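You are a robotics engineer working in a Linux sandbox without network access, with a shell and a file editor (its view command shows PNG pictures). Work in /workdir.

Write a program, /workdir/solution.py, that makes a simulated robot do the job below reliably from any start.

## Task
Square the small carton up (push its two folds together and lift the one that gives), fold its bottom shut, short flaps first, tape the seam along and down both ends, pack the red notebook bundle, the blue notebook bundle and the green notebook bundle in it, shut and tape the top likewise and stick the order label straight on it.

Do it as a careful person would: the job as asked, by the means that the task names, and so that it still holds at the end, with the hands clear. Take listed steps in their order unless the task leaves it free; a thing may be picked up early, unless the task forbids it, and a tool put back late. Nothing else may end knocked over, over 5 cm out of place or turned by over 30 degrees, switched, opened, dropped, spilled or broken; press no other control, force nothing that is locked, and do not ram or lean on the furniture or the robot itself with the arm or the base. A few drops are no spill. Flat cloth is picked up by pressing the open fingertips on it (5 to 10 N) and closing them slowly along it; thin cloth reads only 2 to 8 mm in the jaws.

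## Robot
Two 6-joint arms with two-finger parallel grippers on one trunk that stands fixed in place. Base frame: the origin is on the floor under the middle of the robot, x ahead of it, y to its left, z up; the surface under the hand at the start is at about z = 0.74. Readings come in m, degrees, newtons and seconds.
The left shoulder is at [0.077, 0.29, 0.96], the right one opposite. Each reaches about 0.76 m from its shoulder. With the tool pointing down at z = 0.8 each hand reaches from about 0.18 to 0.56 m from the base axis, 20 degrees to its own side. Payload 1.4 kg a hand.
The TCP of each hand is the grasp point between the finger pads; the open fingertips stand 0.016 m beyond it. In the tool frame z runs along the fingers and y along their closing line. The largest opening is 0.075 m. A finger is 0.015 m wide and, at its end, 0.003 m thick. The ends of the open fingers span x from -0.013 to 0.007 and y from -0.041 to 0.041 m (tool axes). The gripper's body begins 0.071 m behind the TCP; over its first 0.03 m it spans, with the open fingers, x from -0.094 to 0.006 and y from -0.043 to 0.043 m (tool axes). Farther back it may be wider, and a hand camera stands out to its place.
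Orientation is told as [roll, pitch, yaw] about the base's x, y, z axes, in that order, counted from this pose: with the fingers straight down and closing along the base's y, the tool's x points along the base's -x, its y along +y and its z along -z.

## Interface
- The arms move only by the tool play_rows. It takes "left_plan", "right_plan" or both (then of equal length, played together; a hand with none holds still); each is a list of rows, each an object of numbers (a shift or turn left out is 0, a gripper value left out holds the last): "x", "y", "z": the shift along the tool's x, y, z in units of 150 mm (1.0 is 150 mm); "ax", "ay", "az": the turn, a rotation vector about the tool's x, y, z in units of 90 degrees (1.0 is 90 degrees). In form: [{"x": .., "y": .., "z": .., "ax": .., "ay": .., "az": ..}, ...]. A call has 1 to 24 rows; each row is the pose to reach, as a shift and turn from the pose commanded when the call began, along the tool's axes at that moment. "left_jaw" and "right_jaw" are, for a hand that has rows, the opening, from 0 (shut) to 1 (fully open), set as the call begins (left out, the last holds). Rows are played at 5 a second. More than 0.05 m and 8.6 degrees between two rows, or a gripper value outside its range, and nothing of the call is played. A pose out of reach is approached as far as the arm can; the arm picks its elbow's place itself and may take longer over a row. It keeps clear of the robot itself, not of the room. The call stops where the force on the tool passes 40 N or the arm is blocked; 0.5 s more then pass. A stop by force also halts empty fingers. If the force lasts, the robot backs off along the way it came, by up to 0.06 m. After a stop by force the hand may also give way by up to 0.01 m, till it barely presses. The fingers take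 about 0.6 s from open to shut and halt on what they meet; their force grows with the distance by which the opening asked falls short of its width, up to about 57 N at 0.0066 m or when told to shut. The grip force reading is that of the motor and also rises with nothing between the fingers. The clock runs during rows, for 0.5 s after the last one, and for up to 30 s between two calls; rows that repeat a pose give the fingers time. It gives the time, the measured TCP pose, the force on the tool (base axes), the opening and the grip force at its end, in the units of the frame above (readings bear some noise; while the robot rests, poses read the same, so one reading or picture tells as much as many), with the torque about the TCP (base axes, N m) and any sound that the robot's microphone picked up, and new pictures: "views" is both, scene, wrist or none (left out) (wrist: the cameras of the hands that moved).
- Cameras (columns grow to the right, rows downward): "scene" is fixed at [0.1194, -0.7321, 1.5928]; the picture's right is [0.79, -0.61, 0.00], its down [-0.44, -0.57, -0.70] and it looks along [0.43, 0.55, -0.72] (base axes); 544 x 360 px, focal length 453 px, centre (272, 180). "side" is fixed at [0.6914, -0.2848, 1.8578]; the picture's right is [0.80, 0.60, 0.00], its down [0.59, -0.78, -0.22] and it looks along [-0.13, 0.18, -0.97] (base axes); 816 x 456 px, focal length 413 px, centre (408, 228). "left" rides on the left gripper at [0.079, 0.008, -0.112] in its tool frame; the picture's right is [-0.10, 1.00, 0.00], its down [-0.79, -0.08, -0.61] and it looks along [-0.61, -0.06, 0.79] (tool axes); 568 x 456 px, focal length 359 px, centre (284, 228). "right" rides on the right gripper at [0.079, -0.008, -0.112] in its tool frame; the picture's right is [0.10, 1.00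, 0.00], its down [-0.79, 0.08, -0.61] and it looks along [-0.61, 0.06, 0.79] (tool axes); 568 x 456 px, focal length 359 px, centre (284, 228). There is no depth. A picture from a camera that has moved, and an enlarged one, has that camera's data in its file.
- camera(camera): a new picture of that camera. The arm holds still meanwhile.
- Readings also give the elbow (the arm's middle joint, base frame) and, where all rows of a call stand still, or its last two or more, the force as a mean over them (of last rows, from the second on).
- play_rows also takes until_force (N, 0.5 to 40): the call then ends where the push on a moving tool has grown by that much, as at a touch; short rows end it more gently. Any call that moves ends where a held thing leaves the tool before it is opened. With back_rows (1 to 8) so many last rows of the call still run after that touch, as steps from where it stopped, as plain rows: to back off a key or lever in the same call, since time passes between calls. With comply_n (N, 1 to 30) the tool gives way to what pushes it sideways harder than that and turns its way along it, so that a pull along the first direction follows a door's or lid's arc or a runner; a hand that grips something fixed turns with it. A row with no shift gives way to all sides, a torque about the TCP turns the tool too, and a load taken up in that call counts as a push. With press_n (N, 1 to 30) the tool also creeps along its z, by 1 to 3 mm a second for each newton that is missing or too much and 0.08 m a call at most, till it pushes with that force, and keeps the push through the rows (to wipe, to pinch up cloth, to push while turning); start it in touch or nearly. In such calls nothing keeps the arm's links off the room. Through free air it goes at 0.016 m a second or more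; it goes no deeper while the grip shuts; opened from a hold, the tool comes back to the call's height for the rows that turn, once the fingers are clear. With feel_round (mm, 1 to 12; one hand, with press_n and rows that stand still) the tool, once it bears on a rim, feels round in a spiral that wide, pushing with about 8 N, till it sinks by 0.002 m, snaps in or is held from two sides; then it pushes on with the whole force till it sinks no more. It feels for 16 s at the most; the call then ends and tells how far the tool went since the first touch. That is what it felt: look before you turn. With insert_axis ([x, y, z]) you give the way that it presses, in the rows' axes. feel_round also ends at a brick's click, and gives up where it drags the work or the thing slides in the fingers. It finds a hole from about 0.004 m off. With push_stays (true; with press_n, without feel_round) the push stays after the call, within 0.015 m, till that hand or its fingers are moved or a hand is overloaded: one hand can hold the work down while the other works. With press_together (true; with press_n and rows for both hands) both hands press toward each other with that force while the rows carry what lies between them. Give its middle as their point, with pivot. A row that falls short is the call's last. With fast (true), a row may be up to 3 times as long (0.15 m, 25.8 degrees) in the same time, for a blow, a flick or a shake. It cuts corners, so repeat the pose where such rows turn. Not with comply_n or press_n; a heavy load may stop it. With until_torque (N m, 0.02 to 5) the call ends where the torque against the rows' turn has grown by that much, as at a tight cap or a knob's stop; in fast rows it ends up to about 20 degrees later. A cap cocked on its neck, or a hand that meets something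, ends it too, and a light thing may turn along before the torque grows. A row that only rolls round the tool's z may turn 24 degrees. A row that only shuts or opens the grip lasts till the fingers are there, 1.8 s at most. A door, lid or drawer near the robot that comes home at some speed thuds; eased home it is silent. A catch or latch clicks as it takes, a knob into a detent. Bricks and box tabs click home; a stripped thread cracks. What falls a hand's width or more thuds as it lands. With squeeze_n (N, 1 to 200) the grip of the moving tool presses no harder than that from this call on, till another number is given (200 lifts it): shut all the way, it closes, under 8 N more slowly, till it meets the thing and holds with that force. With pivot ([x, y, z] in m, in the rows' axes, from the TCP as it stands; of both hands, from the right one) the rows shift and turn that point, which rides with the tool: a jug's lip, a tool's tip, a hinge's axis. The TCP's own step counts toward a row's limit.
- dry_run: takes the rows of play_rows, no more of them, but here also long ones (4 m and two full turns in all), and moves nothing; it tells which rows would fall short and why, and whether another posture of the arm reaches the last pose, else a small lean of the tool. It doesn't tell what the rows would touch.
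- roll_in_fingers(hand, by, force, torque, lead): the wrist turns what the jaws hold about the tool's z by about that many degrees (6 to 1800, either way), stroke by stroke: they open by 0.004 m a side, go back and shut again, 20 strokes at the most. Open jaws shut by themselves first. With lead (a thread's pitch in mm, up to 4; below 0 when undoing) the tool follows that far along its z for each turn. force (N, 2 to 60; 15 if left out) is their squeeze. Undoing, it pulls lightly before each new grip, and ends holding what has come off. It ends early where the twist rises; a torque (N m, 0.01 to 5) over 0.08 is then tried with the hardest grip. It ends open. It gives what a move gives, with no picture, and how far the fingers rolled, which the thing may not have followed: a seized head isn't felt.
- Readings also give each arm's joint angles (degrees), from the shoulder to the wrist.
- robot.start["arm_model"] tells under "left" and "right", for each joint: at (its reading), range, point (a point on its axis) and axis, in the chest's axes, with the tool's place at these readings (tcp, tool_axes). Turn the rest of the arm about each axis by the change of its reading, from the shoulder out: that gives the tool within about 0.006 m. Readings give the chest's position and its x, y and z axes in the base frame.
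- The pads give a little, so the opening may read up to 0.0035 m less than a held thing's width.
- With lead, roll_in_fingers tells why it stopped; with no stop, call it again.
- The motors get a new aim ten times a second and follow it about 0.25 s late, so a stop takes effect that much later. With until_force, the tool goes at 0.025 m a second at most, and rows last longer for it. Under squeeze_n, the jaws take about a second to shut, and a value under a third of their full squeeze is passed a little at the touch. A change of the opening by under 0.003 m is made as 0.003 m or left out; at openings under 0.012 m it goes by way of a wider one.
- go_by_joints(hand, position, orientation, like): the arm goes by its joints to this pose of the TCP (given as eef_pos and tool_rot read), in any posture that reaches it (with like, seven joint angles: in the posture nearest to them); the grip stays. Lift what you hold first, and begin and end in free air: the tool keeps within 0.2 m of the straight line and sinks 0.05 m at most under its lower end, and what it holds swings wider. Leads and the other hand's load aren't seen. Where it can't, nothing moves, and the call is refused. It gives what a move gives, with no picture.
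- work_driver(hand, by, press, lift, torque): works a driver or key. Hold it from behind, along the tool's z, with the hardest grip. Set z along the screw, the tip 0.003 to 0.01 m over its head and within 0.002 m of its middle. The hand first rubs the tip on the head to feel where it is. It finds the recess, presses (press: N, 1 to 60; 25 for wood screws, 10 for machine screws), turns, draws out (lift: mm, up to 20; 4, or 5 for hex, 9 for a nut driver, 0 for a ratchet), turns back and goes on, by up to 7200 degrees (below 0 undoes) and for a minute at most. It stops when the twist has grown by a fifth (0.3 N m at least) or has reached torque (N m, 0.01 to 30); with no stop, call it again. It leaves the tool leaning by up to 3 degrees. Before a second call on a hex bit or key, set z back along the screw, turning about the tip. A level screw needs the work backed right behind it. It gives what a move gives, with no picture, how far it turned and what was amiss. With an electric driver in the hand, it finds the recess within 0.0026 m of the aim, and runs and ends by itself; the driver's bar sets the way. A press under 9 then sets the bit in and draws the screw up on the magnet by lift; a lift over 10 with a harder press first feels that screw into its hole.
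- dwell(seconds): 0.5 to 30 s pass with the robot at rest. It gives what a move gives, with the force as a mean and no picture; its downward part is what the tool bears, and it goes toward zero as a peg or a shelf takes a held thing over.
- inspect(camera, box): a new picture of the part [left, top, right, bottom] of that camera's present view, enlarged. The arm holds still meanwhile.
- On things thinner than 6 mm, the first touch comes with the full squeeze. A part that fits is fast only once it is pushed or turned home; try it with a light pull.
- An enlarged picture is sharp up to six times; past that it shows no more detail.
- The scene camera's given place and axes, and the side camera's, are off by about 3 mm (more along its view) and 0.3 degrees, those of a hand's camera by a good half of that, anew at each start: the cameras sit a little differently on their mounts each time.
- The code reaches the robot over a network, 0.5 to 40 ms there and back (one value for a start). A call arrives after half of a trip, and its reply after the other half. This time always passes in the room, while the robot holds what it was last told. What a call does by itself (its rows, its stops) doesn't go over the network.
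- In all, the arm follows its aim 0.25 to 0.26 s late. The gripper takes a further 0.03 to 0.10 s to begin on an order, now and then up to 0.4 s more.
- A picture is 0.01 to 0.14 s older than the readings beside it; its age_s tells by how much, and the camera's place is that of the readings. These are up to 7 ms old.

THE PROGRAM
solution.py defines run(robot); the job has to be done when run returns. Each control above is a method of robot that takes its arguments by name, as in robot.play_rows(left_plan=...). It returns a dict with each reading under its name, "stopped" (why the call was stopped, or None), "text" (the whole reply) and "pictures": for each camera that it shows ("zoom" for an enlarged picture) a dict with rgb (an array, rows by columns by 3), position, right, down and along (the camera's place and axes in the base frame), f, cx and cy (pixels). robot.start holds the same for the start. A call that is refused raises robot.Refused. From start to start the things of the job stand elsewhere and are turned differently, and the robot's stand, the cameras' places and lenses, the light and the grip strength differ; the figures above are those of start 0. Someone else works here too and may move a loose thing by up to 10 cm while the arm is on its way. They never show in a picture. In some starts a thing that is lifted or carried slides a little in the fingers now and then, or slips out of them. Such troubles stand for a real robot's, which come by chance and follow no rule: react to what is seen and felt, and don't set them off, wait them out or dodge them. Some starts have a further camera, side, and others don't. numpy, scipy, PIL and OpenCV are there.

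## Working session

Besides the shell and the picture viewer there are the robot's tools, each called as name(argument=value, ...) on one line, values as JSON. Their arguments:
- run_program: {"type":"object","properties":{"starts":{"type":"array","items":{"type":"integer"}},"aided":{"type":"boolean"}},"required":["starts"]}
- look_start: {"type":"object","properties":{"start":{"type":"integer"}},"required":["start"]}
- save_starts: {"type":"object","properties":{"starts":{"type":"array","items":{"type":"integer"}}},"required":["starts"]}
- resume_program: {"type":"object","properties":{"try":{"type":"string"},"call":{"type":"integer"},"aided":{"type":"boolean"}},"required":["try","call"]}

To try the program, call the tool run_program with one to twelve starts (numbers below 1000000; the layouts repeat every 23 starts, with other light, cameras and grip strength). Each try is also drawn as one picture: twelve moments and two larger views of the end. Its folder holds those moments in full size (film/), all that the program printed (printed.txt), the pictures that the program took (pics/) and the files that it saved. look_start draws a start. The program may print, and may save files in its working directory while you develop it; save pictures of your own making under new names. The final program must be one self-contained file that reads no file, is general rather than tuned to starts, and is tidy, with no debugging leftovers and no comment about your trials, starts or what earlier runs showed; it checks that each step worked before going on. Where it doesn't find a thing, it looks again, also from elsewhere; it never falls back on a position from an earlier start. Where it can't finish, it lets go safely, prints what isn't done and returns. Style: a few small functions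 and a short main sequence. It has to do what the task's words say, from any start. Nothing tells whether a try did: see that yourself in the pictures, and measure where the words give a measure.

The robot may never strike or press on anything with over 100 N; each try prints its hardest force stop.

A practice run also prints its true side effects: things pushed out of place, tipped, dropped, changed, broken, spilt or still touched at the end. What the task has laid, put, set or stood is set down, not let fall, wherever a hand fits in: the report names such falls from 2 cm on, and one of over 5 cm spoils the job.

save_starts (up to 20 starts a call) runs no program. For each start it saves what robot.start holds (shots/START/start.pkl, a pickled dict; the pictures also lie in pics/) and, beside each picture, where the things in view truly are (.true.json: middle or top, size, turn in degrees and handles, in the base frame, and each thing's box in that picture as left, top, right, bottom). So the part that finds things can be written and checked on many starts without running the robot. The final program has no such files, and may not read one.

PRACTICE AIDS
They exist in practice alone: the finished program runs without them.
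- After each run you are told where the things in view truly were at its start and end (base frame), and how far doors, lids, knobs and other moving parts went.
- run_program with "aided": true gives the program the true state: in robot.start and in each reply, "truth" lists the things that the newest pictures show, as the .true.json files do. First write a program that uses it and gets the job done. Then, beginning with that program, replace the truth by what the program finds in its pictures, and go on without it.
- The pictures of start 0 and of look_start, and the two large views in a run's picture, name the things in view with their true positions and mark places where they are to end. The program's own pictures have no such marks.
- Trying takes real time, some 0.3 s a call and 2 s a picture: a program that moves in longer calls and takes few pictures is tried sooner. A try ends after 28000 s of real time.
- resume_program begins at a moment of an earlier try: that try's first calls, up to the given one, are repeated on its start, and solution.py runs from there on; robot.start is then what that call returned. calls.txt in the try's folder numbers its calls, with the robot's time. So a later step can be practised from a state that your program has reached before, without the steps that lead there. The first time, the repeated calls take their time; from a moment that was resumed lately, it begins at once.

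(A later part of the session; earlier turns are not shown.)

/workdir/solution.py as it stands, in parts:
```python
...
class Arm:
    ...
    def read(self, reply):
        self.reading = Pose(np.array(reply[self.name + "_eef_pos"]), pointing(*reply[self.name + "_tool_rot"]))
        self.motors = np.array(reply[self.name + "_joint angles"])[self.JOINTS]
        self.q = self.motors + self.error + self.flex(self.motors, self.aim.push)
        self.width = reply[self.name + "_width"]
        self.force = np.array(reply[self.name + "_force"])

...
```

View /tmp/a.png

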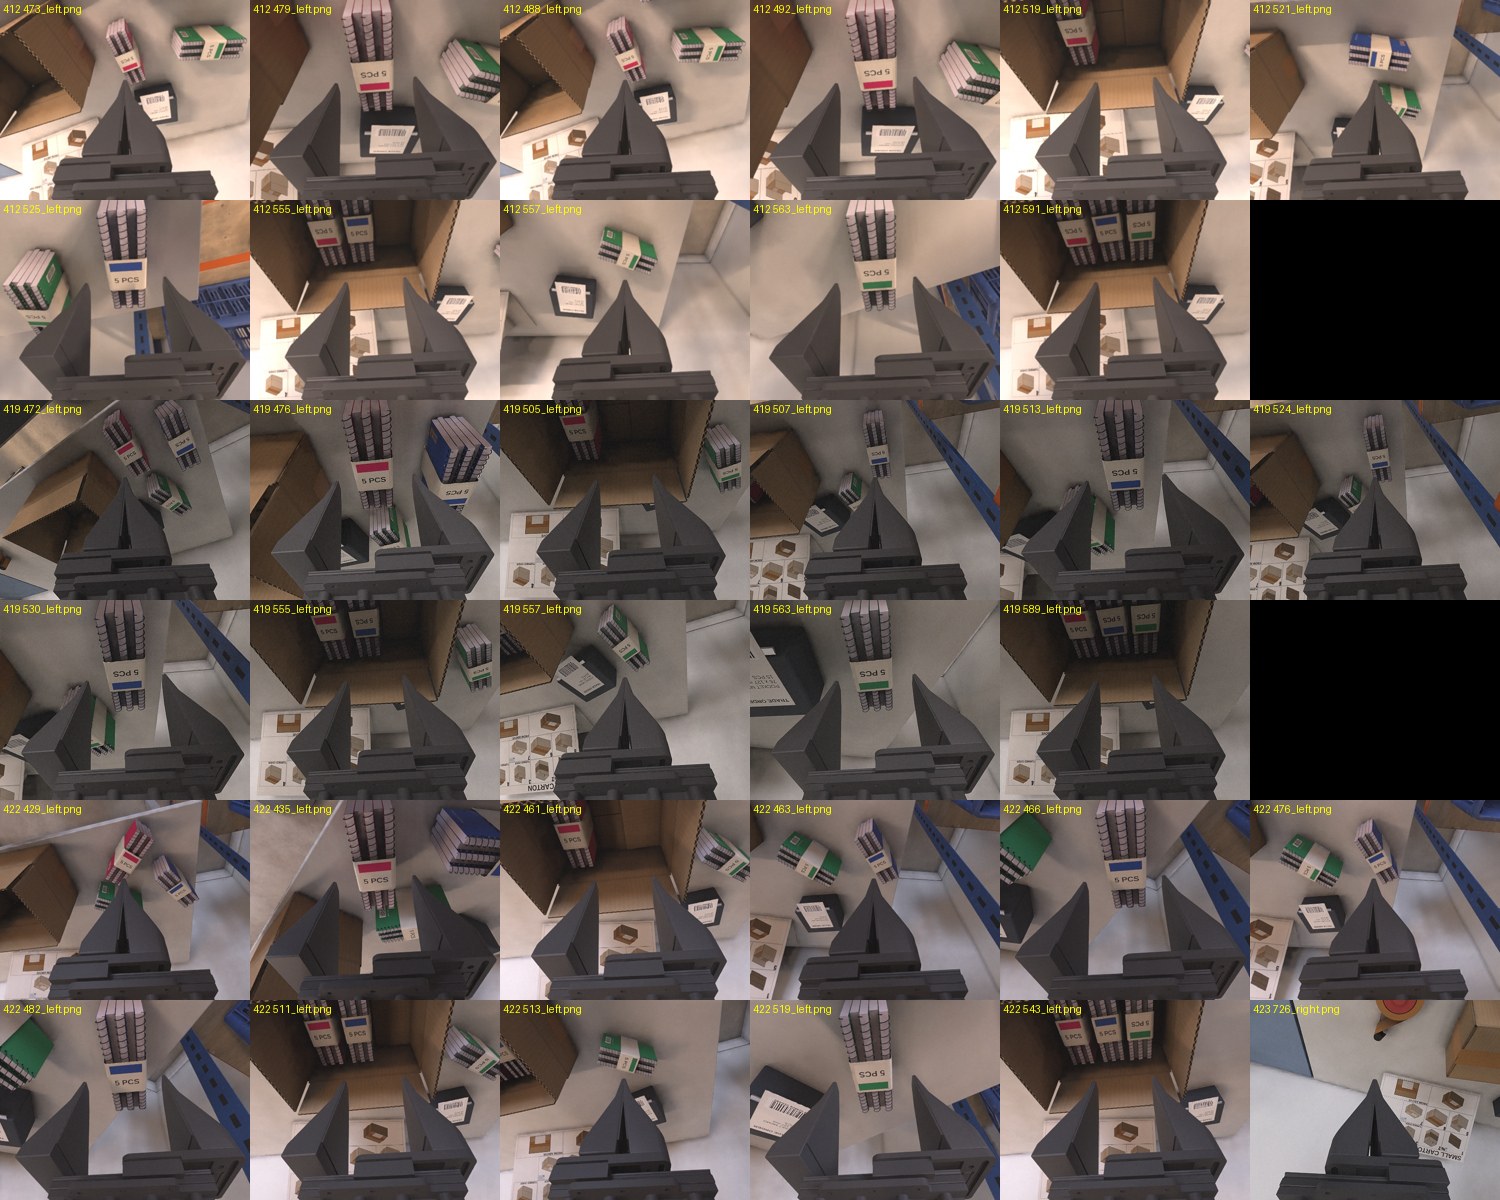

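View /tmp/b.png

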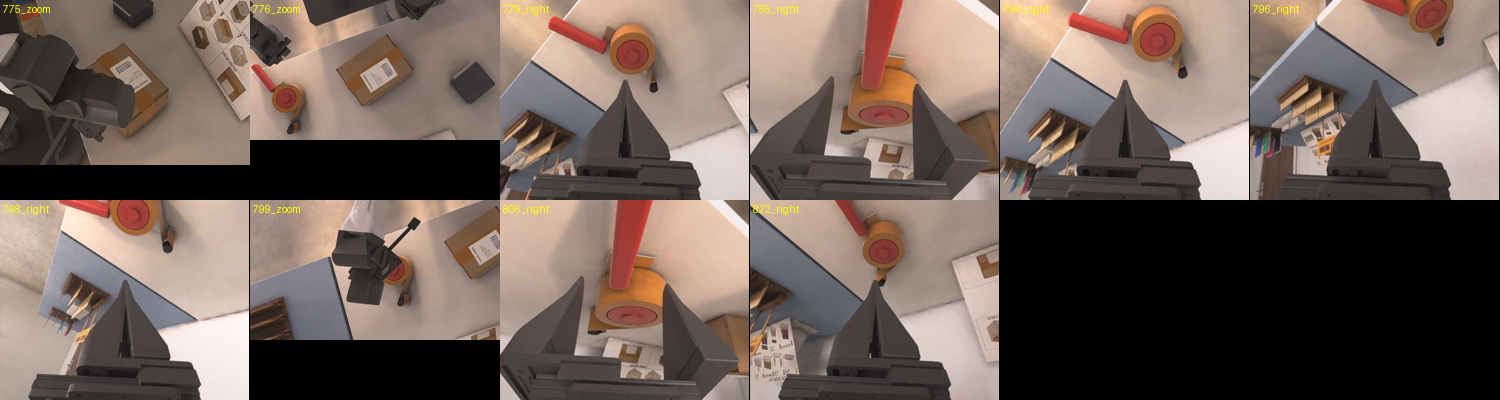

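View /tmp/c.png

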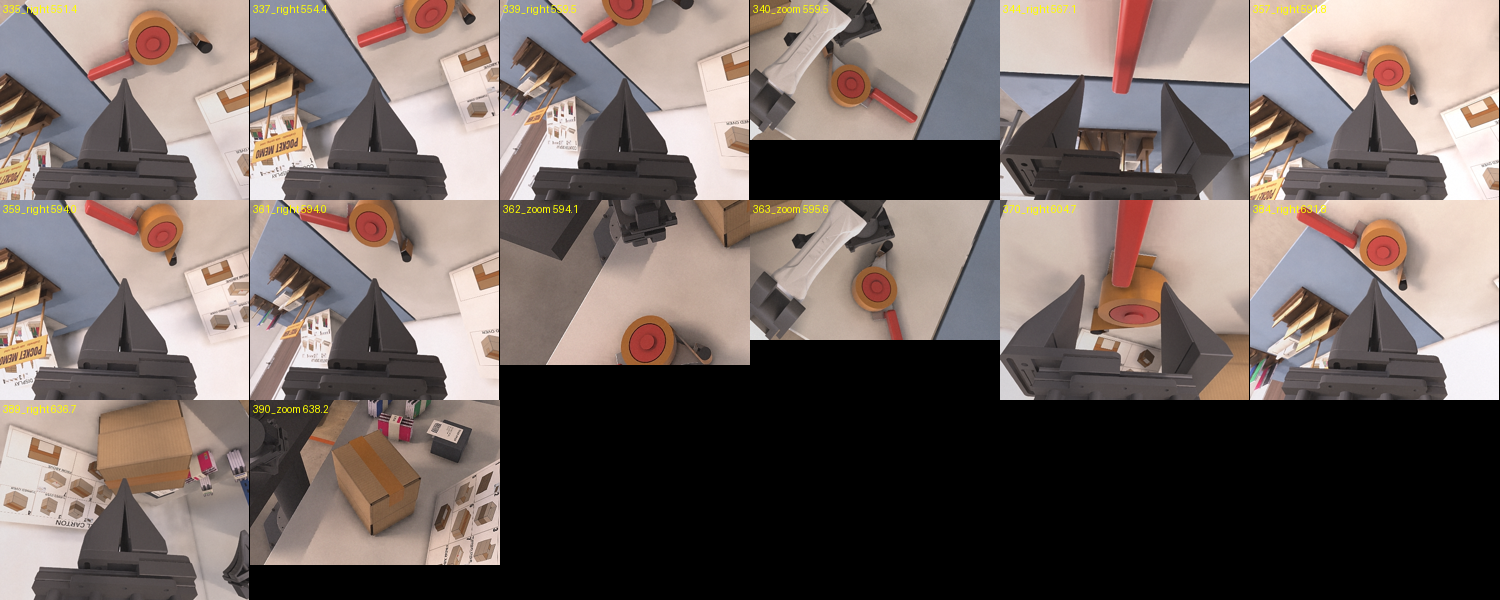

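```bash
cd /workdir
python3 - <<'E'
import ast,re,collections
s=open('/workdir/solution.py').read(); t=ast.parse(s)
words=collections.Counter(re.findall(r'\w+',s))
names=[n.name for n in ast.walk(t) if isinstance(n,(ast.FunctionDef,ast.ClassDef))]+[x.id for n in t.body if isinstance(n,ast.Assign) for tt in n.targets for x in ast.walk(tt) if isinstance(x,ast.Name)]+[a.asname or a.name for n in t.body if isinstance(n,(ast.Import,ast.ImportFrom)) for a in n.names]
print('unused',[n for n in names if words[n]<2])
for f in ast.walk(t):
    if isinstance(f,ast.FunctionDef):
        st={x.id for x in ast.walk(f) if isinstance(x,ast.Name) and isinstance(x.ctx,ast.Store)}; ld={x.id for x in ast.walk(f) if isinstance(x,ast.Name) and isinstance(x.ctx,ast.Load)}
        u=(st|{a.arg for a in f.args.args})-ld-{'_','self'}
        if u: print(f.name,u)
print('longest',sorted(((f.end_lineno-f.lineno+1,f.name) for f in ast.walk(t) if isinstance(f,ast.FunctionDef)))[-4:])
E
grep -nE "open\(|pickle|truth|print\(|log\(|mark\(|gunrep|sleep|start [0-9]|trial" solution.py; grep -n "#" solution.py | grep -v -- "-----"
```

```text
unused ['run', '__matmul__', '__getitem__']
longest [(22, 'go'), (23, 'roll_carton'), (24, 'play'), (30, 'calibrate')]
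437:        logs = np.log(cv2.GaussianBlur(np.float32(picture["rgb"]), (0, 0), 0.9) + 4)
1840:            print(f"Stopped: {trouble}. Not done: {', '.join(what for _, what in STEPS[done:])}.")
1842:    print("The carton is packed, taped and labelled.")
```

run_program(starts=[424,425,426,427,428,430,431,432,433,434,498])

```text
start 424: the program ran to its end; ended at 1118 s after 729 calls; force stops 0; side effects: none; picture: runs/110_start424/film.png
truly, at the start (base frame, m): small carton middle [0.405, -0.08, 0.742], turned -93.0 degrees; notebook bundle middle [0.444, 0.116, 0.786], turned -144.0 degrees; small carton inside top [0.355, -0.078, 0.823], turned -93.0 degrees; notebook bundle middle [0.373, 0.278, 0.786], turned 148.0 degrees; notebook bundle middle [0.512, 0.34, 0.786], turned 164.0 degrees; order label middle [0.628, 0.189, 0.815], turned -105.0 degrees; small carton left bottom flap middle [0.314, -0.045, 0.748], turned to 0.0 degrees (shut 90.0, open 0.0); small carton front bottom flap middle [0.309, -0.075, 0.742], turned to 0.0 degrees (shut 90.0, open 0.0); small carton left wall middle [0.406, -0.05, 0.748], turned to 2.0 degrees (shut 90.0, open 0.0); small carton back bottom flap middle [0.301, -0.235, 0.751], turned to 0.0 degrees (shut 90.0, open 0.0); small carton left top flap middle [0.499, -0.054, 0.748], turned to 0.0 degrees (shut 90.0, open 0.0); small carton back wall middle [0.397, -0.24, 0.751], turned to 178.0 degrees (shut 90.0, open 0.0); small carton front top flap middle [0.501, -0.084, 0.742], turned to 0.0 degrees (shut 90.0, open 0.0); small carton back top flap middle [0.494, -0.244, 0.751], turned to 0.0 degrees (shut 90.0, open 0.0); label feeder middle [0.653, 0.182, 0.777], turned -105.0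 degrees; parts bin middle [0.27, 0.69, 1.093], turned 0.0 degrees
truly, at the end (base frame, m): small carton middle [0.492, -0.226, 0.797], turned -78.0 degrees; notebook bundle middle [0.416, -0.292, 0.793], turned -78.0 degrees; small carton inside top [0.412, -0.243, 0.748], turned -78.0 degrees; notebook bundle middle [0.406, -0.239, 0.79], turned 102.0 degrees; notebook bundle middle [0.397, -0.185, 0.793], turned 102.0 degrees; order label middle [0.443, -0.236, 0.855], turned -167.0 degrees; small carton right top flap middle [0.426, -0.313, 0.849], turned to 89.9 degrees (shut 90.0, open 0.0); small carton back top flap middle [0.371, -0.252, 0.853], turned to 90.2 degrees (shut 90.0, open 0.0); small carton right wall middle [0.435, -0.353, 0.797], turned to 89.9 degrees (shut 90.0, open 0.0); small carton back wall middle [0.332, -0.26, 0.797], turned to 90.1 degrees (shut 90.0, open 0.0); small carton front top flap middle [0.452, -0.235, 0.853], turned to 90.2 degrees (shut 90.0, open 0.0); small carton left top flap middle [0.397, -0.174, 0.849], turned to 89.9 degrees (shut 90.0, open 0.0); small carton back bottom flap middle [0.371, -0.252, 0.742], turned to 90.0 degrees (shut 90.0, open 0.0); red tape gun middle [0.55, -0.453, 0.769], turned 10.0 degrees; small carton front bottom flap middle [0.452, -0.235, 0.742], turned to 90.0 degrees (shut 90.0, open 0.0); small carton left wall middle [0.388, -0.134, 0.797], turned to 89.9 degrees (shut 90.0, open 0.0)
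truly, parts that move: small carton left bottom flap turns from 90 (shut) to 0 (open) degrees: 0 at the start, 0 to 116.1 on the way, 89.7 at the end; small carton front bottom flap turns from 90 (shut) to 0 (open) degrees: 0 at the start, 0 to 90.3 on the way, 90 at the end; small carton left wall turns from 90 (shut) to 0 (open) degrees: 2 at the start, 2 to 135 on the way, 89.9 at the end; small carton back bottom flap turns from 90 (shut) to 0 (open) degrees: 0 at the start, 0 to 90.3 on the way, 90 at the end; small carton left top flap turns from 90 (shut) to 0 (open) degrees: 0 at the start, -1.5 to 95.9 on the way, 89.9 at the end; small carton back wall turns from 90 (shut) to 0 (open) degrees: 178 at the start, 45 to 178 on the way, 90.1 at the end; small carton front top flap turns from 90 (shut) to 0 (open) degrees: 0 at the start, -0.2 to 90.3 on the way, 90.2 at the end; small carton back top flap turns from 90 (shut) to 0 (open) degrees: 0 at the start, -5.9 to 90.3 on the way, 90.2 at the end
The carton is packed, taped and labelled.

start 425: the program ran to its end; ended at 1063 s after 688 calls; force stops 0; side effects: none; picture: runs/110_start425/film.png
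truly, at the start (base frame, m): small carton middle [0.381, -0.064, 0.742], turned -76.0 degrees; notebook bundle middle [0.402, 0.173, 0.786], turned 180.0 degrees; small carton inside top [0.333, -0.076, 0.823], turned -76.0 degrees; notebook bundle middle [0.354, 0.381, 0.786], turned -167.0 degrees; notebook bundle middle [0.509, 0.358, 0.786], turned -87.0 degrees; order label middle [0.538, 0.211, 0.815], turned -115.0 degrees; small carton left bottom flap middle [0.284, -0.058, 0.748], turned to 0.0 degrees (shut 90.0, open 0.0); small carton front bottom flap middle [0.287, -0.088, 0.742], turned to 0.0 degrees (shut 90.0, open 0.0); small carton left wall middle [0.373, -0.035, 0.748], turned to 2.0 degrees (shut 90.0, open 0.0); small carton back bottom flap middle [0.326, -0.243, 0.751], turned to 0.0 degrees (shut 90.0, open 0.0); small carton left top flap middle [0.463, -0.013, 0.748], turned to 0.0 degrees (shut 90.0, open 0.0); small carton front top flap middle [0.474, -0.041, 0.742], turned to 0.0 degrees (shut 90.0, open 0.0); small carton back wall middle [0.42, -0.219, 0.751], turned to 178.0 degrees (shut 90.0, open 0.0); label feeder middle [0.562, 0.199, 0.777], turned -115.0 degrees; small carton back top flap middle [0.513, -0.196, 0.751], turned to 0.0 degrees (shut 90.0, open 0.0)
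truly, at the end (base frame, m): small carton middle [0.495, -0.223, 0.797], turned -78.0 degrees; notebook bundle middle [0.423, -0.293, 0.793], turned -80.0 degrees; small carton inside top [0.415, -0.239, 0.748], turned -78.0 degrees; notebook bundle middle [0.412, -0.241, 0.79], turned 102.0 degrees; notebook bundle middle [0.395, -0.188, 0.793], turned -79.0 degrees; order label middle [0.443, -0.237, 0.855], turned -170.0 degrees; small carton right top flap middle [0.429, -0.311, 0.849], turned to 89.8 degrees (shut 90.0, open 0.0); small carton back top flap middle [0.376, -0.252, 0.853], turned to 90.0 degrees (shut 90.0, open 0.0); small carton right wall middle [0.438, -0.351, 0.797], turned to 88.4 degrees (shut 90.0, open 0.0); small carton back wall middle [0.336, -0.26, 0.797], turned to 91.6 degrees (shut 90.0, open 0.0); small carton front top flap middle [0.455, -0.231, 0.853], turned to 90.0 degrees (shut 90.0, open 0.0); red tape gun middle [0.468, -0.489, 0.769], turned 11.0 degrees; small carton left top flap middle [0.402, -0.172, 0.849], turned to 89.8 degrees (shut 90.0, open 0.0); label feeder middle [0.562, 0.199, 0.777], turned -115.0 degrees; small carton back bottom flap middle [0.376, -0.252, 0.742], turned to 90.0 degrees (shut 90.0, open 0.0); small carton front bottom flap middle [0.455, -0.231, 0.742], turned to 90.0 degrees (shut 90.0, open 0.0)
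truly, parts that move: small carton left bottom flap turns from 90 (shut) to 0 (open) degrees: 0 at the start, 0 to 115 on the way, 89.7 at the end; small carton front bottom flap turns from 90 (shut) to 0 (open) degrees: 0 at the start, 0 to 90.3 on the way, 90 at the end; small carton left wall turns from 90 (shut) to 0 (open) degrees: 2 at the start, 2 to 135 on the way, 88.4 at the end; small carton back bottom flap turns from 90 (shut) to 0 (open) degrees: 0 at the start, 0 to 90.3 on the way, 90 at the end; small carton left top flap turns from 90 (shut) to 0 (open) degrees: 0 at the start, -0.3 to 95.6 on the way, 89.8 at the end; small carton front top flap turns from 90 (shut) to 0 (open) degrees: 0 at the start, -0.5 to 90.3 on the way, 90 at the end; small carton back wall turns from 90 (shut) to 0 (open) degrees: 178 at the start, 45 to 178 on the way, 91.6 at the end; small carton back top flap turns from 90 (shut) to 0 (open) degrees: 0 at the start, -5.8 to 90.3 on the way, 90 at the end
The carton is packed, taped and labelled.

start 426: the program ran to its end; ended at 1115 s after 743 calls; force stops 0; side effects: none; picture: runs/110_start426/film.png
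truly, at the start (base frame, m): notebook bundle middle [0.382, 0.005, 0.786], turned -102.0 degrees; small carton inside top [0.487, -0.179, 0.823], turned -89.0 degrees; notebook bundle middle [0.506, 0.082, 0.786], turned -162.0 degrees; notebook bundle middle [0.45, 0.294, 0.786], turned -147.0 degrees; order label middle [0.637, 0.086, 0.815], turned -83.0 degrees; small carton left bottom flap middle [0.443, -0.15, 0.748], turned to 0.0 degrees (shut 90.0, open 0.0); small carton front bottom flap middle [0.44, -0.18, 0.742], turned to 0.0 degrees (shut 90.0, open 0.0); small carton back bottom flap middle [0.442, -0.34, 0.751], turned to 0.0 degrees (shut 90.0, open 0.0); small carton left wall middle [0.536, -0.148, 0.748], turned to 2.0 degrees (shut 90.0, open 0.0); small carton back wall middle [0.539, -0.338, 0.751], turned to 178.0 degrees (shut 90.0, open 0.0); small carton right wall middle [0.539, -0.369, 0.745], turned to 2.0 degrees (shut 90.0, open 0.0); small carton left top flap middle [0.628, -0.147, 0.748], turned to 0.0 degrees (shut 90.0, open 0.0); small carton front top flap middle [0.633, -0.177, 0.742], turned to 0.0 degrees (shut 90.0, open 0.0); label feeder middle [0.662, 0.089, 0.777], turned -83.0 degrees
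truly, at the end (base frame, m): small carton middle [0.485, -0.225, 0.797], turned -75.0 degrees; notebook bundle middle [0.42, -0.301, 0.793], turned -76.0 degrees; notebook bundle middle [0.404, -0.247, 0.79], turned -73.0 degrees; notebook bundle middle [0.39, -0.194, 0.793], turned -75.0 degrees; order label middle [0.434, -0.242, 0.855], turned -166.0 degrees; small carton right top flap middle [0.424, -0.318, 0.849], turned to 89.9 degrees (shut 90.0, open 0.0); small carton back top flap middle [0.367, -0.262, 0.853], turned to 90.2 degrees (shut 90.0, open 0.0); small carton right wall middle [0.436, -0.357, 0.797], turned to 88.4 degrees (shut 90.0, open 0.0); small carton back wall middle [0.328, -0.272, 0.797], turned to 91.6 degrees (shut 90.0, open 0.0); small carton front top flap middle [0.445, -0.236, 0.853], turned to 90.2 degrees (shut 90.0, open 0.0); small carton left top flap middle [0.388, -0.18, 0.849], turned to 89.9 degrees (shut 90.0, open 0.0); small carton back bottom flap middle [0.367, -0.262, 0.742], turned to 90.0 degrees (shut 90.0, open 0.0); red tape gun middle [0.546, -0.572, 0.769], turned 29.0 degrees; small carton front bottom flap middle [0.445, -0.236, 0.742], turned to 90.0 degrees (shut 90.0, open 0.0); small carton left wall middle [0.377, -0.141, 0.797], turned to 88.4 degrees (shut 90.0, open 0.0); small carton left bottom flap middle [0.388, -0.18, 0.745], turned to 89.7 degrees (shut 90.0, open 0.0)
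truly, parts that move: small carton left bottom flap turns from 90 (shut) to 0 (open) degrees: 0 at the start, -1.2 to 116 on the way, 89.7 at the end; small carton front bottom flap turns from 90 (shut) to 0 (open) degrees: 0 at the start, 0 to 90.3 on the way, 90 at the end; small carton back bottom flap turns from 90 (shut) to 0 (open) degrees: 0 at the start, 0 to 90.3 on the way, 90 at the end; small carton left wall turns from 90 (shut) to 0 (open) degrees: 2 at the start, 2 to 135 on the way, 88.4 at the end; small carton back wall turns from 90 (shut) to 0 (open) degrees: 178 at the start, 45 to 178 on the way, 91.6 at the end; small carton right wall turns from 90 (shut) to 0 (open) degrees: 2 at the start, 2 to 135 on the way, 88.4 at the end; small carton left top flap turns from 90 (shut) to 0 (open) degrees: 0 at the start, -0.1 to 95.6 on the way, 89.9 at the end; small carton front top flap turns from 90 (shut) to 0 (open) degrees: 0 at the start, -1.9 to 90.3 on the way, 90.2 at the end
The carton is packed, taped and labelled.

start 427: the program ran to its end; ended at 1128 s after 753 calls; force stops 0; side effects: none; picture: runs/110_start427/film.png
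truly, at the start (base frame, m): notebook bundle middle [0.404, -0.04, 0.786], turned 101.0 degrees; small carton inside top [0.517, -0.233, 0.823], turned -118.0 degrees; notebook bundle middle [0.381, 0.168, 0.786], turned 29.0 degrees; notebook bundle middle [0.56, 0.165, 0.786], turned 116.0 degrees; order label middle [0.586, -0.006, 0.815], turned -63.0 degrees; small carton front bottom flap middle [0.476, -0.211, 0.742], turned to 0.0 degrees (shut 90.0, open 0.0); small carton back bottom flap middle [0.401, -0.352, 0.751], turned to 0.0 degrees (shut 90.0, open 0.0); small carton left bottom flap middle [0.493, -0.186, 0.748], turned to 0.0 degrees (shut 90.0, open 0.0); small carton right bottom flap middle [0.39, -0.381, 0.745], turned to -0.0 degrees (shut 90.0, open 0.0); small carton left wall middle [0.575, -0.229, 0.748], turned to 2.0 degrees (shut 90.0, open 0.0); small carton back wall middle [0.486, -0.397, 0.751], turned to 178.0 degrees (shut 90.0, open 0.0); small carton right wall middle [0.472, -0.424, 0.745], turned to 2.0 degrees (shut 90.0, open 0.0); label feeder middle [0.61, 0.005, 0.777], turned -63.0 degrees
truly, at the end (base frame, m): small carton middle [0.485, -0.321, 0.797], turned -79.0 degrees; notebook bundle middle [0.414, -0.388, 0.793], turned 100.0 degrees; small carton inside top [0.404, -0.337, 0.748], turned -79.0 degrees; notebook bundle middle [0.4, -0.335, 0.79], turned 99.0 degrees; notebook bundle middle [0.389, -0.283, 0.793], turned 100.0 degrees; order label middle [0.434, -0.329, 0.855], turned -170.0 degrees; small carton back top flap middle [0.365, -0.349, 0.853], turned to 90.2 degrees (shut 90.0, open 0.0); small carton right top flap middle [0.418, -0.409, 0.849], turned to 89.9 degrees (shut 90.0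, open 0.0); small carton front top flap middle [0.445, -0.329, 0.853], turned to 90.2 degrees (shut 90.0, open 0.0); small carton back wall middle [0.325, -0.357, 0.797], turned to 91.6 degrees (shut 90.0, open 0.0); small carton right wall middle [0.426, -0.449, 0.797], turned to 88.4 degrees (shut 90.0, open 0.0); small carton left top flap middle [0.392, -0.269, 0.849], turned to 89.9 degrees (shut 90.0, open 0.0); small carton back bottom flap middle [0.365, -0.349, 0.742], turned to 90.0 degrees (shut 90.0, open 0.0); small carton left wall middle [0.383, -0.229, 0.797], turned to 88.4 degrees (shut 90.0, open 0.0); parts bin middle [0.27, 0.54, 1.093], turned 0.0 degrees; small carton front bottom flap middle [0.445, -0.329, 0.742], turned to 90.0 degrees (shut 90.0, open 0.0)
truly, parts that move: small carton front bottom flap turns from 90 (shut) to 0 (open) degrees: 0 at the start, 0 to 90.3 on the way, 90 at the end; small carton back bottom flap turns from 90 (shut) to 0 (open) degrees: 0 at the start, 0 to 90.3 on the way, 90 at the end; small carton left bottom flap turns from 90 (shut) to 0 (open) degrees: 0 at the start, -0.2 to 117.2 on the way, 89.7 at the end; small carton right bottom flap turns from 90 (shut) to 0 (open) degrees: -0 at the start, -0 to 116.2 on the way, 89.7 at the end; small carton left wall turns from 90 (shut) to 0 (open) degrees: 2 at the start, 2 to 135 on the way, 88.4 at the end; small carton back wall turns from 90 (shut) to 0 (open) degrees: 178 at the start, 45 to 178 on the way, 91.6 at the end; small carton right wall turns from 90 (shut) to 0 (open) degrees: 2 at the start, 2 to 135 on the way, 88.4 at the end; small carton back top flap turns from 90 (shut) to 0 (open) degrees: 0 at the start, -4.5 to 90.3 on the way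, 90.2 at the end
The carton is packed, taped and labelled.

start 428: the program ran to its end; ended at 1154 s after 778 calls; force stops 0; side effects: none; picture: runs/110_start428/film.png
truly, at the start (base frame, m): small carton middle [0.506, -0.133, 0.742], turned -69.0 degrees; notebook bundle middle [0.481, 0.057, 0.786], turned -80.0 degrees; small carton inside top [0.46, -0.15, 0.823], turned -69.0 degrees; notebook bundle middle [0.51, 0.154, 0.786], turned -96.0 degrees; notebook bundle middle [0.504, 0.302, 0.786], turned 67.0 degrees; order label middle [0.777, 0.134, 0.815], turned -112.0 degrees; small carton left bottom flap middle [0.409, -0.137, 0.748], turned to 0.0 degrees (shut 90.0, open 0.0); small carton front bottom flap middle [0.416, -0.167, 0.742], turned to 0.0 degrees (shut 90.0, open 0.0); small carton left wall middle [0.495, -0.104, 0.748], turned to 2.0 degrees (shut 90.0, open 0.0); small carton back bottom flap middle [0.473, -0.316, 0.751], turned to 0.0 degrees (shut 90.0, open 0.0); small carton left top flap middle [0.582, -0.072, 0.748], turned to 0.0 degrees (shut 90.0, open 0.0); small carton front top flap middle [0.596, -0.098, 0.742], turned to 0.0 degrees (shut 90.0, open 0.0); small carton right bottom flap middle [0.487, -0.343, 0.745], turned to -0.0 degrees (shut 90.0, open 0.0); small carton back wall middle [0.563, -0.282, 0.751], turned to 178.0 degrees (shut 90.0, open 0.0)
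truly, at the end (base frame, m): small carton middle [0.552, -0.223, 0.797], turned -71.0 degrees; notebook bundle middle [0.494, -0.301, 0.793], turned -71.0 degrees; small carton inside top [0.475, -0.25, 0.748], turned -71.0 degrees; notebook bundle middle [0.471, -0.25, 0.79], turned -69.0 degrees; notebook bundle middle [0.454, -0.197, 0.793], turned 110.0 degrees; order label middle [0.507, -0.246, 0.855], turned -160.0 degrees; small carton back top flap middle [0.436, -0.264, 0.853], turned to 90.2 degrees (shut 90.0, open 0.0); small carton right top flap middle [0.498, -0.317, 0.849], turned to 89.9 degrees (shut 90.0, open 0.0); small carton back wall middle [0.398, -0.277, 0.797], turned to 90.1 degrees (shut 90.0, open 0.0); small carton right wall middle [0.512, -0.356, 0.797], turned to 89.9 degrees (shut 90.0, open 0.0); small carton front top flap middle [0.514, -0.236, 0.853], turned to 90.2 degrees (shut 90.0, open 0.0); small carton left top flap middle [0.451, -0.183, 0.849], turned to 89.9 degrees (shut 90.0, open 0.0); small carton back bottom flap middle [0.436, -0.264, 0.742], turned to 90.0 degrees (shut 90.0, open 0.0); small carton left wall middle [0.438, -0.144, 0.797], turned to 89.9 degrees (shut 90.0, open 0.0); small carton front bottom flap middle [0.514, -0.236, 0.742], turned to 90.0 degrees (shut 90.0, open 0.0); small carton left bottom flap middle [0.451, -0.183, 0.745], turned to 89.7 degrees (shut 90.0, open 0.0)
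truly, parts that move: small carton left bottom flap turns from 90 (shut) to 0 (open) degrees: 0 at the start, 0 to 116.5 on the way, 89.7 at the end; small carton front bottom flap turns from 90 (shut) to 0 (open) degrees: 0 at the start, 0 to 90.3 on the way, 90 at the end; small carton left wall turns from 90 (shut) to 0 (open) degrees: 2 at the start, 2 to 135 on the way, 89.9 at the end; small carton back bottom flap turns from 90 (shut) to 0 (open) degrees: 0 at the start, 0 to 90.3 on the way, 90 at the end; small carton left top flap turns from 90 (shut) to 0 (open) degrees: 0 at the start, -0.7 to 95.7 on the way, 89.9 at the end; small carton front top flap turns from 90 (shut) to 0 (open) degrees: 0 at the start, -1.3 to 90.3 on the way, 90.2 at the end; small carton right bottom flap turns from 90 (shut) to 0 (open) degrees: -0 at the start, -0.4 to 114 on the way, 89.7 at the end; small carton back wall turns from 90 (shut) to 0 (open) degrees: 178 at the start, 45 to 178 on the way, 90.1 at the end
The carton is packed, taped and labelled.

start 430: the program ran to its end; ended at 1052 s after 691 calls; force stops 0; side effects: none; picture: runs/110_start430/film.png
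truly, at the start (base frame, m): notebook bundle middle [0.428, 0.045, 0.786], turned -137.0 degrees; small carton inside top [0.458, -0.169, 0.823], turned -122.0 degrees; notebook bundle middle [0.328, 0.266, 0.786], turned 31.0 degrees; notebook bundle middle [0.54, 0.195, 0.786], turned -73.0 degrees; order label middle [0.587, 0.069, 0.815], turned -84.0 degrees; small carton front bottom flap middle [0.419, -0.144, 0.742], turned to 0.0 degrees (shut 90.0, open 0.0); small carton left bottom flap middle [0.438, -0.121, 0.748], turned to 0.0 degrees (shut 90.0, open 0.0); small carton back bottom flap middle [0.334, -0.28, 0.751], turned to 0.0 degrees (shut 90.0, open 0.0); small carton right bottom flap middle [0.321, -0.307, 0.745], turned to -0.0 degrees (shut 90.0, open 0.0); small carton left wall middle [0.516, -0.17, 0.748], turned to 2.0 degrees (shut 90.0, open 0.0); small carton back wall middle [0.416, -0.331, 0.751], turned to 178.0 degrees (shut 90.0, open 0.0); small carton right wall middle [0.4, -0.356, 0.745], turned to 2.0 degrees (shut 90.0, open 0.0); small carton left top flap middle [0.595, -0.219, 0.748], turned to 0.0 degrees (shut 90.0, open 0.0); small carton front top flap middle [0.582, -0.246, 0.742], turned to 0.0 degrees (shut 90.0, open 0.0); label feeder middle [0.613, 0.072, 0.777], turned -84.0 degrees; small carton back top flap middle [0.497, -0.382, 0.751], turned to 0.0 degrees (shut 90.0, open 0.0)
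truly, at the end (base frame, m): small carton middle [0.489, -0.227, 0.797], turned -77.0 degrees; notebook bundle middle [0.416, -0.296, 0.793], turned -79.0 degrees; small carton inside top [0.409, -0.245, 0.748], turned -77.0 degrees; notebook bundle middle [0.402, -0.245, 0.79], turned 104.0 degrees; notebook bundle middle [0.39, -0.191, 0.793], turned -77.0 degrees; order label middle [0.442, -0.235, 0.855], turned -167.0 degrees; small carton right top flap middle [0.425, -0.317, 0.849], turned to 89.9 degrees (shut 90.0, open 0.0); small carton back top flap middle [0.37, -0.258, 0.853], turned to 90.2 degrees (shut 90.0, open 0.0); small carton right wall middle [0.435, -0.356, 0.797], turned to 88.4 degrees (shut 90.0, open 0.0); small carton back wall middle [0.331, -0.267, 0.797], turned to 91.6 degrees (shut 90.0, open 0.0); small carton front top flap middle [0.449, -0.236, 0.853], turned to 90.2 degrees (shut 90.0, open 0.0); red tape gun middle [0.448, -0.568, 0.769], turned 8.0 degrees; small carton left top flap middle [0.395, -0.177, 0.849], turned to 89.9 degrees (shut 90.0, open 0.0); small carton back bottom flap middle [0.37, -0.258, 0.742], turned to 90.0 degrees (shut 90.0, open 0.0); small carton front bottom flap middle [0.449, -0.236, 0.742], turned to 90.0 degrees (shut 90.0, open 0.0); small carton left wall middle [0.385, -0.138, 0.797], turned to 88.4 degrees (shut 90.0, open 0.0)
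truly, parts that move: small carton front bottom flap turns from 90 (shut) to 0 (open) degrees: 0 at the start, 0 to 90.3 on the way, 90 at the end; small carton left bottom flap turns from 90 (shut) to 0 (open) degrees: 0 at the start, -0.9 to 116.6 on the way, 89.7 at the end; small carton back bottom flap turns from 90 (shut) to 0 (open) degrees: 0 at the start, 0 to 90.3 on the way, 90 at the end; small carton right bottom flap turns from 90 (shut) to 0 (open) degrees: -0 at the start, -0 to 118.8 on the way, 89.7 at the end; small carton left wall turns from 90 (shut) to 0 (open) degrees: 2 at the start, 2 to 135 on the way, 88.4 at the end; small carton back wall turns from 90 (shut) to 0 (open) degrees: 178 at the start, 45 to 178 on the way, 91.6 at the end; small carton right wall turns from 90 (shut) to 0 (open) degrees: 2 at the start, 2 to 135 on the way, 88.4 at the end; small carton left top flap turns from 90 (shut) to 0 (open) degrees: 0 at the start, -1.5 to 95.8 on the way, 89.9 at the end
The carton is packed, taped and labelled.

start 431: the program ran to its end; ended at 1084 s after 734 calls; force stops 0; side effects: none; picture: runs/110_start431/film.png
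truly, at the start (base frame, m): small carton middle [0.524, -0.185, 0.742], turned -90.0 degrees; notebook bundle middle [0.514, -0.004, 0.786], turned 71.0 degrees; small carton inside top [0.475, -0.185, 0.823], turned -90.0 degrees; notebook bundle middle [0.384, 0.102, 0.786], turned -72.0 degrees; notebook bundle middle [0.603, 0.188, 0.786], turned -73.0 degrees; order label middle [0.666, 0.021, 0.815], turned -73.0 degrees; small carton left bottom flap middle [0.432, -0.154, 0.748], turned to 0.0 degrees (shut 90.0, open 0.0); small carton front bottom flap middle [0.428, -0.185, 0.742], turned to 0.0 degrees (shut 90.0, open 0.0); small carton left wall middle [0.524, -0.155, 0.748], turned to 2.0 degrees (shut 90.0, open 0.0); small carton back bottom flap middle [0.428, -0.344, 0.751], turned to 0.0 degrees (shut 90.0, open 0.0); small carton right bottom flap middle [0.431, -0.375, 0.745], turned to -0.0 degrees (shut 90.0, open 0.0); small carton back wall middle [0.524, -0.345, 0.751], turned to 178.0 degrees (shut 90.0, open 0.0); small carton left top flap middle [0.617, -0.155, 0.748], turned to 0.0 degrees (shut 90.0, open 0.0); small carton right wall middle [0.524, -0.375, 0.745], turned to 2.0 degrees (shut 90.0, open 0.0); small carton front top flap middle [0.62, -0.185, 0.742], turned to 0.0 degrees (shut 90.0, open 0.0); small carton back top flap middle [0.62, -0.345, 0.751], turned to 0.0 degrees (shut 90.0, open 0.0)
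truly, at the end (base frame, m): small carton middle [0.494, -0.267, 0.797], turned -76.0 degrees; notebook bundle middle [0.432, -0.343, 0.793], turned 103.0 degrees; small carton inside top [0.415, -0.286, 0.748], turned -76.0 degrees; notebook bundle middle [0.409, -0.29, 0.79], turned -73.0 degrees; notebook bundle middle [0.389, -0.236, 0.793], turned -75.0 degrees; order label middle [0.445, -0.282, 0.855], turned -168.0 degrees; small carton right top flap middle [0.431, -0.358, 0.849], turned to 89.9 degrees (shut 90.0, open 0.0); small carton back top flap middle [0.376, -0.3, 0.853], turned to 90.2 degrees (shut 90.0, open 0.0); small carton right wall middle [0.442, -0.397, 0.797], turned to 88.3 degrees (shut 90.0, open 0.0); small carton back wall middle [0.336, -0.31, 0.797], turned to 91.7 degrees (shut 90.0, open 0.0); small carton front top flap middle [0.455, -0.276, 0.853], turned to 90.2 degrees (shut 90.0, open 0.0); small carton left top flap middle [0.4, -0.219, 0.849], turned to 89.9 degrees (shut 90.0, open 0.0); small carton back bottom flap middle [0.376, -0.3, 0.742], turned to 90.0 degrees (shut 90.0, open 0.0); small carton front bottom flap middle [0.455, -0.276, 0.742], turned to 90.0 degrees (shut 90.0, open 0.0); small carton left wall middle [0.389, -0.18, 0.797], turned to 88.3 degrees (shut 90.0, open 0.0); red tape gun middle [0.523, -0.58, 0.769], turned -5.0 degrees
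truly, parts that move: small carton left bottom flap turns from 90 (shut) to 0 (open) degrees: 0 at the start, -0.6 to 118.5 on the way, 89.7 at the end; small carton front bottom flap turns from 90 (shut) to 0 (open) degrees: 0 at the start, -0.1 to 90.3 on the way, 90 at the end; small carton left wall turns from 90 (shut) to 0 (open) degrees: 2 at the start, 2 to 135 on the way, 88.3 at the end; small carton back bottom flap turns from 90 (shut) to 0 (open) degrees: 0 at the start, -0.1 to 90.3 on the way, 90 at the end; small carton right bottom flap turns from 90 (shut) to 0 (open) degrees: -0 at the start, -0 to 116.5 on the way, 89.7 at the end; small carton back wall turns from 90 (shut) to 0 (open) degrees: 178 at the start, 45 to 178 on the way, 91.7 at the end; small carton left top flap turns from 90 (shut) to 0 (open) degrees: 0 at the start, 0 to 95.8 on the way, 89.9 at the end; small carton right wall turns from 90 (shut) to 0 (open) degrees: 2 at the start, 2 to 135 on the way, 88.3 at the end
The carton is packed, taped and labelled.

start 432: the program ran to its end; ended at 1089 s after 721 calls; force stops 0; side effects: none; picture: runs/110_start432/film.png
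truly, at the start (base frame, m): small carton middle [0.37, -0.079, 0.742], turned -97.0 degrees; notebook bundle middle [0.525, 0.337, 0.786], turned -83.0 degrees; small carton inside top [0.32, -0.073, 0.823], turned -97.0 degrees; notebook bundle middle [0.405, 0.162, 0.786], turned -46.0 degrees; notebook bundle middle [0.361, 0.326, 0.786], turned -76.0 degrees; order label middle [0.625, 0.206, 0.815], turned -98.0 degrees; small carton left bottom flap middle [0.281, -0.038, 0.748], turned to 0.0 degrees (shut 90.0, open 0.0); small carton front bottom flap middle [0.274, -0.068, 0.742], turned to 0.0 degrees (shut 90.0, open 0.0); parts bin middle [0.22, 0.74, 1.093], turned 0.0 degrees; small carton left wall middle [0.373, -0.049, 0.748], turned to 2.0 degrees (shut 90.0, open 0.0); small carton back bottom flap middle [0.255, -0.227, 0.751], turned to 0.0 degrees (shut 90.0, open 0.0); small carton back wall middle [0.351, -0.238, 0.751], turned to 178.0 degrees (shut 90.0, open 0.0); small carton left top flap middle [0.465, -0.06, 0.748], turned to 0.0 degrees (shut 90.0, open 0.0); small carton front top flap middle [0.465, -0.09, 0.742], turned to 0.0 degrees (shut 90.0, open 0.0); small carton back top flap middle [0.447, -0.249, 0.751], turned to 0.0 degrees (shut 90.0, open 0.0)
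truly, at the end (base frame, m): small carton middle [0.495, -0.218, 0.797], turned -79.0 degrees; notebook bundle middle [0.42, -0.285, 0.793], turned -80.0 degrees; small carton inside top [0.415, -0.234, 0.748], turned -79.0 degrees; notebook bundle middle [0.41, -0.234, 0.79], turned -78.0 degrees; notebook bundle middle [0.399, -0.18, 0.793], turned -81.0 degrees; order label middle [0.436, -0.229, 0.855], turned -170.0 degrees; small carton right top flap middle [0.428, -0.306, 0.849], turned to 89.9 degrees (shut 90.0, open 0.0); small carton back top flap middle [0.375, -0.247, 0.853], turned to 90.2 degrees (shut 90.0, open 0.0); small carton right wall middle [0.437, -0.346, 0.797], turned to 88.3 degrees (shut 90.0, open 0.0); small carton back wall middle [0.335, -0.255, 0.797], turned to 91.7 degrees (shut 90.0, open 0.0); small carton front top flap middle [0.455, -0.226, 0.853], turned to 90.2 degrees (shut 90.0, open 0.0); red tape gun middle [0.513, -0.415, 0.769], turned 12.0 degrees; small carton left top flap middle [0.402, -0.166, 0.849], turned to 89.9 degrees (shut 90.0, open 0.0); small carton back bottom flap middle [0.375, -0.247, 0.742], turned to 90.0 degrees (shut 90.0, open 0.0); small carton front bottom flap middle [0.455, -0.226, 0.742], turned to 90.0 degrees (shut 90.0, open 0.0); small carton left wall middle [0.393, -0.127, 0.797], turned to 88.3 degrees (shut 90.0, open 0.0)
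truly, parts that move: small carton left bottom flap turns from 90 (shut) to 0 (open) degrees: 0 at the start, -0.2 to 115.7 on the way, 89.7 at the end; small carton front bottom flap turns from 90 (shut) to 0 (open) degrees: 0 at the start, -0.3 to 90.3 on the way, 90 at the end; small carton left wall turns from 90 (shut) to 0 (open) degrees: 2 at the start, 2 to 135 on the way, 88.3 at the end; small carton back bottom flap turns from 90 (shut) to 0 (open) degrees: 0 at the start, -0.8 to 90.3 on the way, 90 at the end; small carton back wall turns from 90 (shut) to 0 (open) degrees: 178 at the start, 45 to 178 on the way, 91.7 at the end; small carton left top flap turns from 90 (shut) to 0 (open) degrees: 0 at the start, -1.3 to 95.5 on the way, 89.9 at the end; small carton front top flap turns from 90 (shut) to 0 (open) degrees: 0 at the start, -0.3 to 90.3 on the way, 90.2 at the end; small carton back top flap turns from 90 (shut) to 0 (open) degrees: 0 at the start, -6 to 90.3 on the way, 90.2 at the end
The carton is packed, taped and labelled.

start 433: the program ran to its end; ended at 1107 s after 735 calls; force stops 1, the hardest at 40 N; side effects: none; picture: runs/110_start433/film.png
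truly, at the start (base frame, m): small carton middle [0.502, -0.051, 0.742], turned -90.0 degrees; notebook bundle middle [0.347, 0.089, 0.786], turned -71.0 degrees; small carton inside top [0.452, -0.051, 0.823], turned -90.0 degrees; notebook bundle middle [0.343, 0.173, 0.786], turned -87.0 degrees; notebook bundle middle [0.404, 0.319, 0.786], turned -28.0 degrees; order label middle [0.575, 0.16, 0.815], turned -84.0 degrees; small carton left bottom flap middle [0.409, -0.021, 0.748], turned to 0.0 degrees (shut 90.0, open 0.0); small carton front bottom flap middle [0.406, -0.051, 0.742], turned to 0.0 degrees (shut 90.0, open 0.0); small carton back bottom flap middle [0.407, -0.211, 0.751], turned to 0.0 degrees (shut 90.0, open 0.0); small carton left wall middle [0.502, -0.021, 0.748], turned to 2.0 degrees (shut 90.0, open 0.0); small carton right bottom flap middle [0.411, -0.241, 0.745], turned to -0.0 degrees (shut 90.0, open 0.0); small carton back wall middle [0.503, -0.211, 0.751], turned to 178.0 degrees (shut 90.0, open 0.0); small carton right wall middle [0.503, -0.241, 0.745], turned to 2.0 degrees (shut 90.0, open 0.0); label feeder middle [0.601, 0.163, 0.777], turned -84.0 degrees; small carton left top flap middle [0.594, -0.02, 0.748], turned to 0.0 degrees (shut 90.0, open 0.0); small carton front top flap middle [0.598, -0.05, 0.742], turned to 0.0 degrees (shut 90.0, open 0.0)
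truly, at the end (base frame, m): small carton middle [0.49, -0.226, 0.797], turned -78.0 degrees; notebook bundle middle [0.419, -0.297, 0.793], turned -80.0 degrees; small carton inside top [0.411, -0.243, 0.748], turned -78.0 degrees; notebook bundle middle [0.403, -0.245, 0.79], turned -77.0 degrees; notebook bundle middle [0.392, -0.192, 0.793], turned -79.0 degrees; order label middle [0.438, -0.241, 0.855], turned -168.0 degrees; small carton right top flap middle [0.425, -0.315, 0.849], turned to 89.8 degrees (shut 90.0, open 0.0); small carton back top flap middle [0.371, -0.256, 0.853], turned to 90.1 degrees (shut 90.0, open 0.0); small carton right wall middle [0.435, -0.355, 0.797], turned to 88.4 degrees (shut 90.0, open 0.0); small carton back wall middle [0.332, -0.265, 0.797], turned to 91.6 degrees (shut 90.0, open 0.0); small carton front top flap middle [0.451, -0.235, 0.853], turned to 90.1 degrees (shut 90.0, open 0.0); red tape gun middle [0.458, -0.454, 0.769], turned 21.0 degrees; small carton left top flap middle [0.397, -0.176, 0.849], turned to 89.8 degrees (shut 90.0, open 0.0); small carton back bottom flap middle [0.371, -0.256, 0.742], turned to 90.0 degrees (shut 90.0, open 0.0); small carton front bottom flap middle [0.451, -0.235, 0.742], turned to 90.0 degrees (shut 90.0, open 0.0); label feeder middle [0.601, 0.163, 0.777], turned -84.0 degrees
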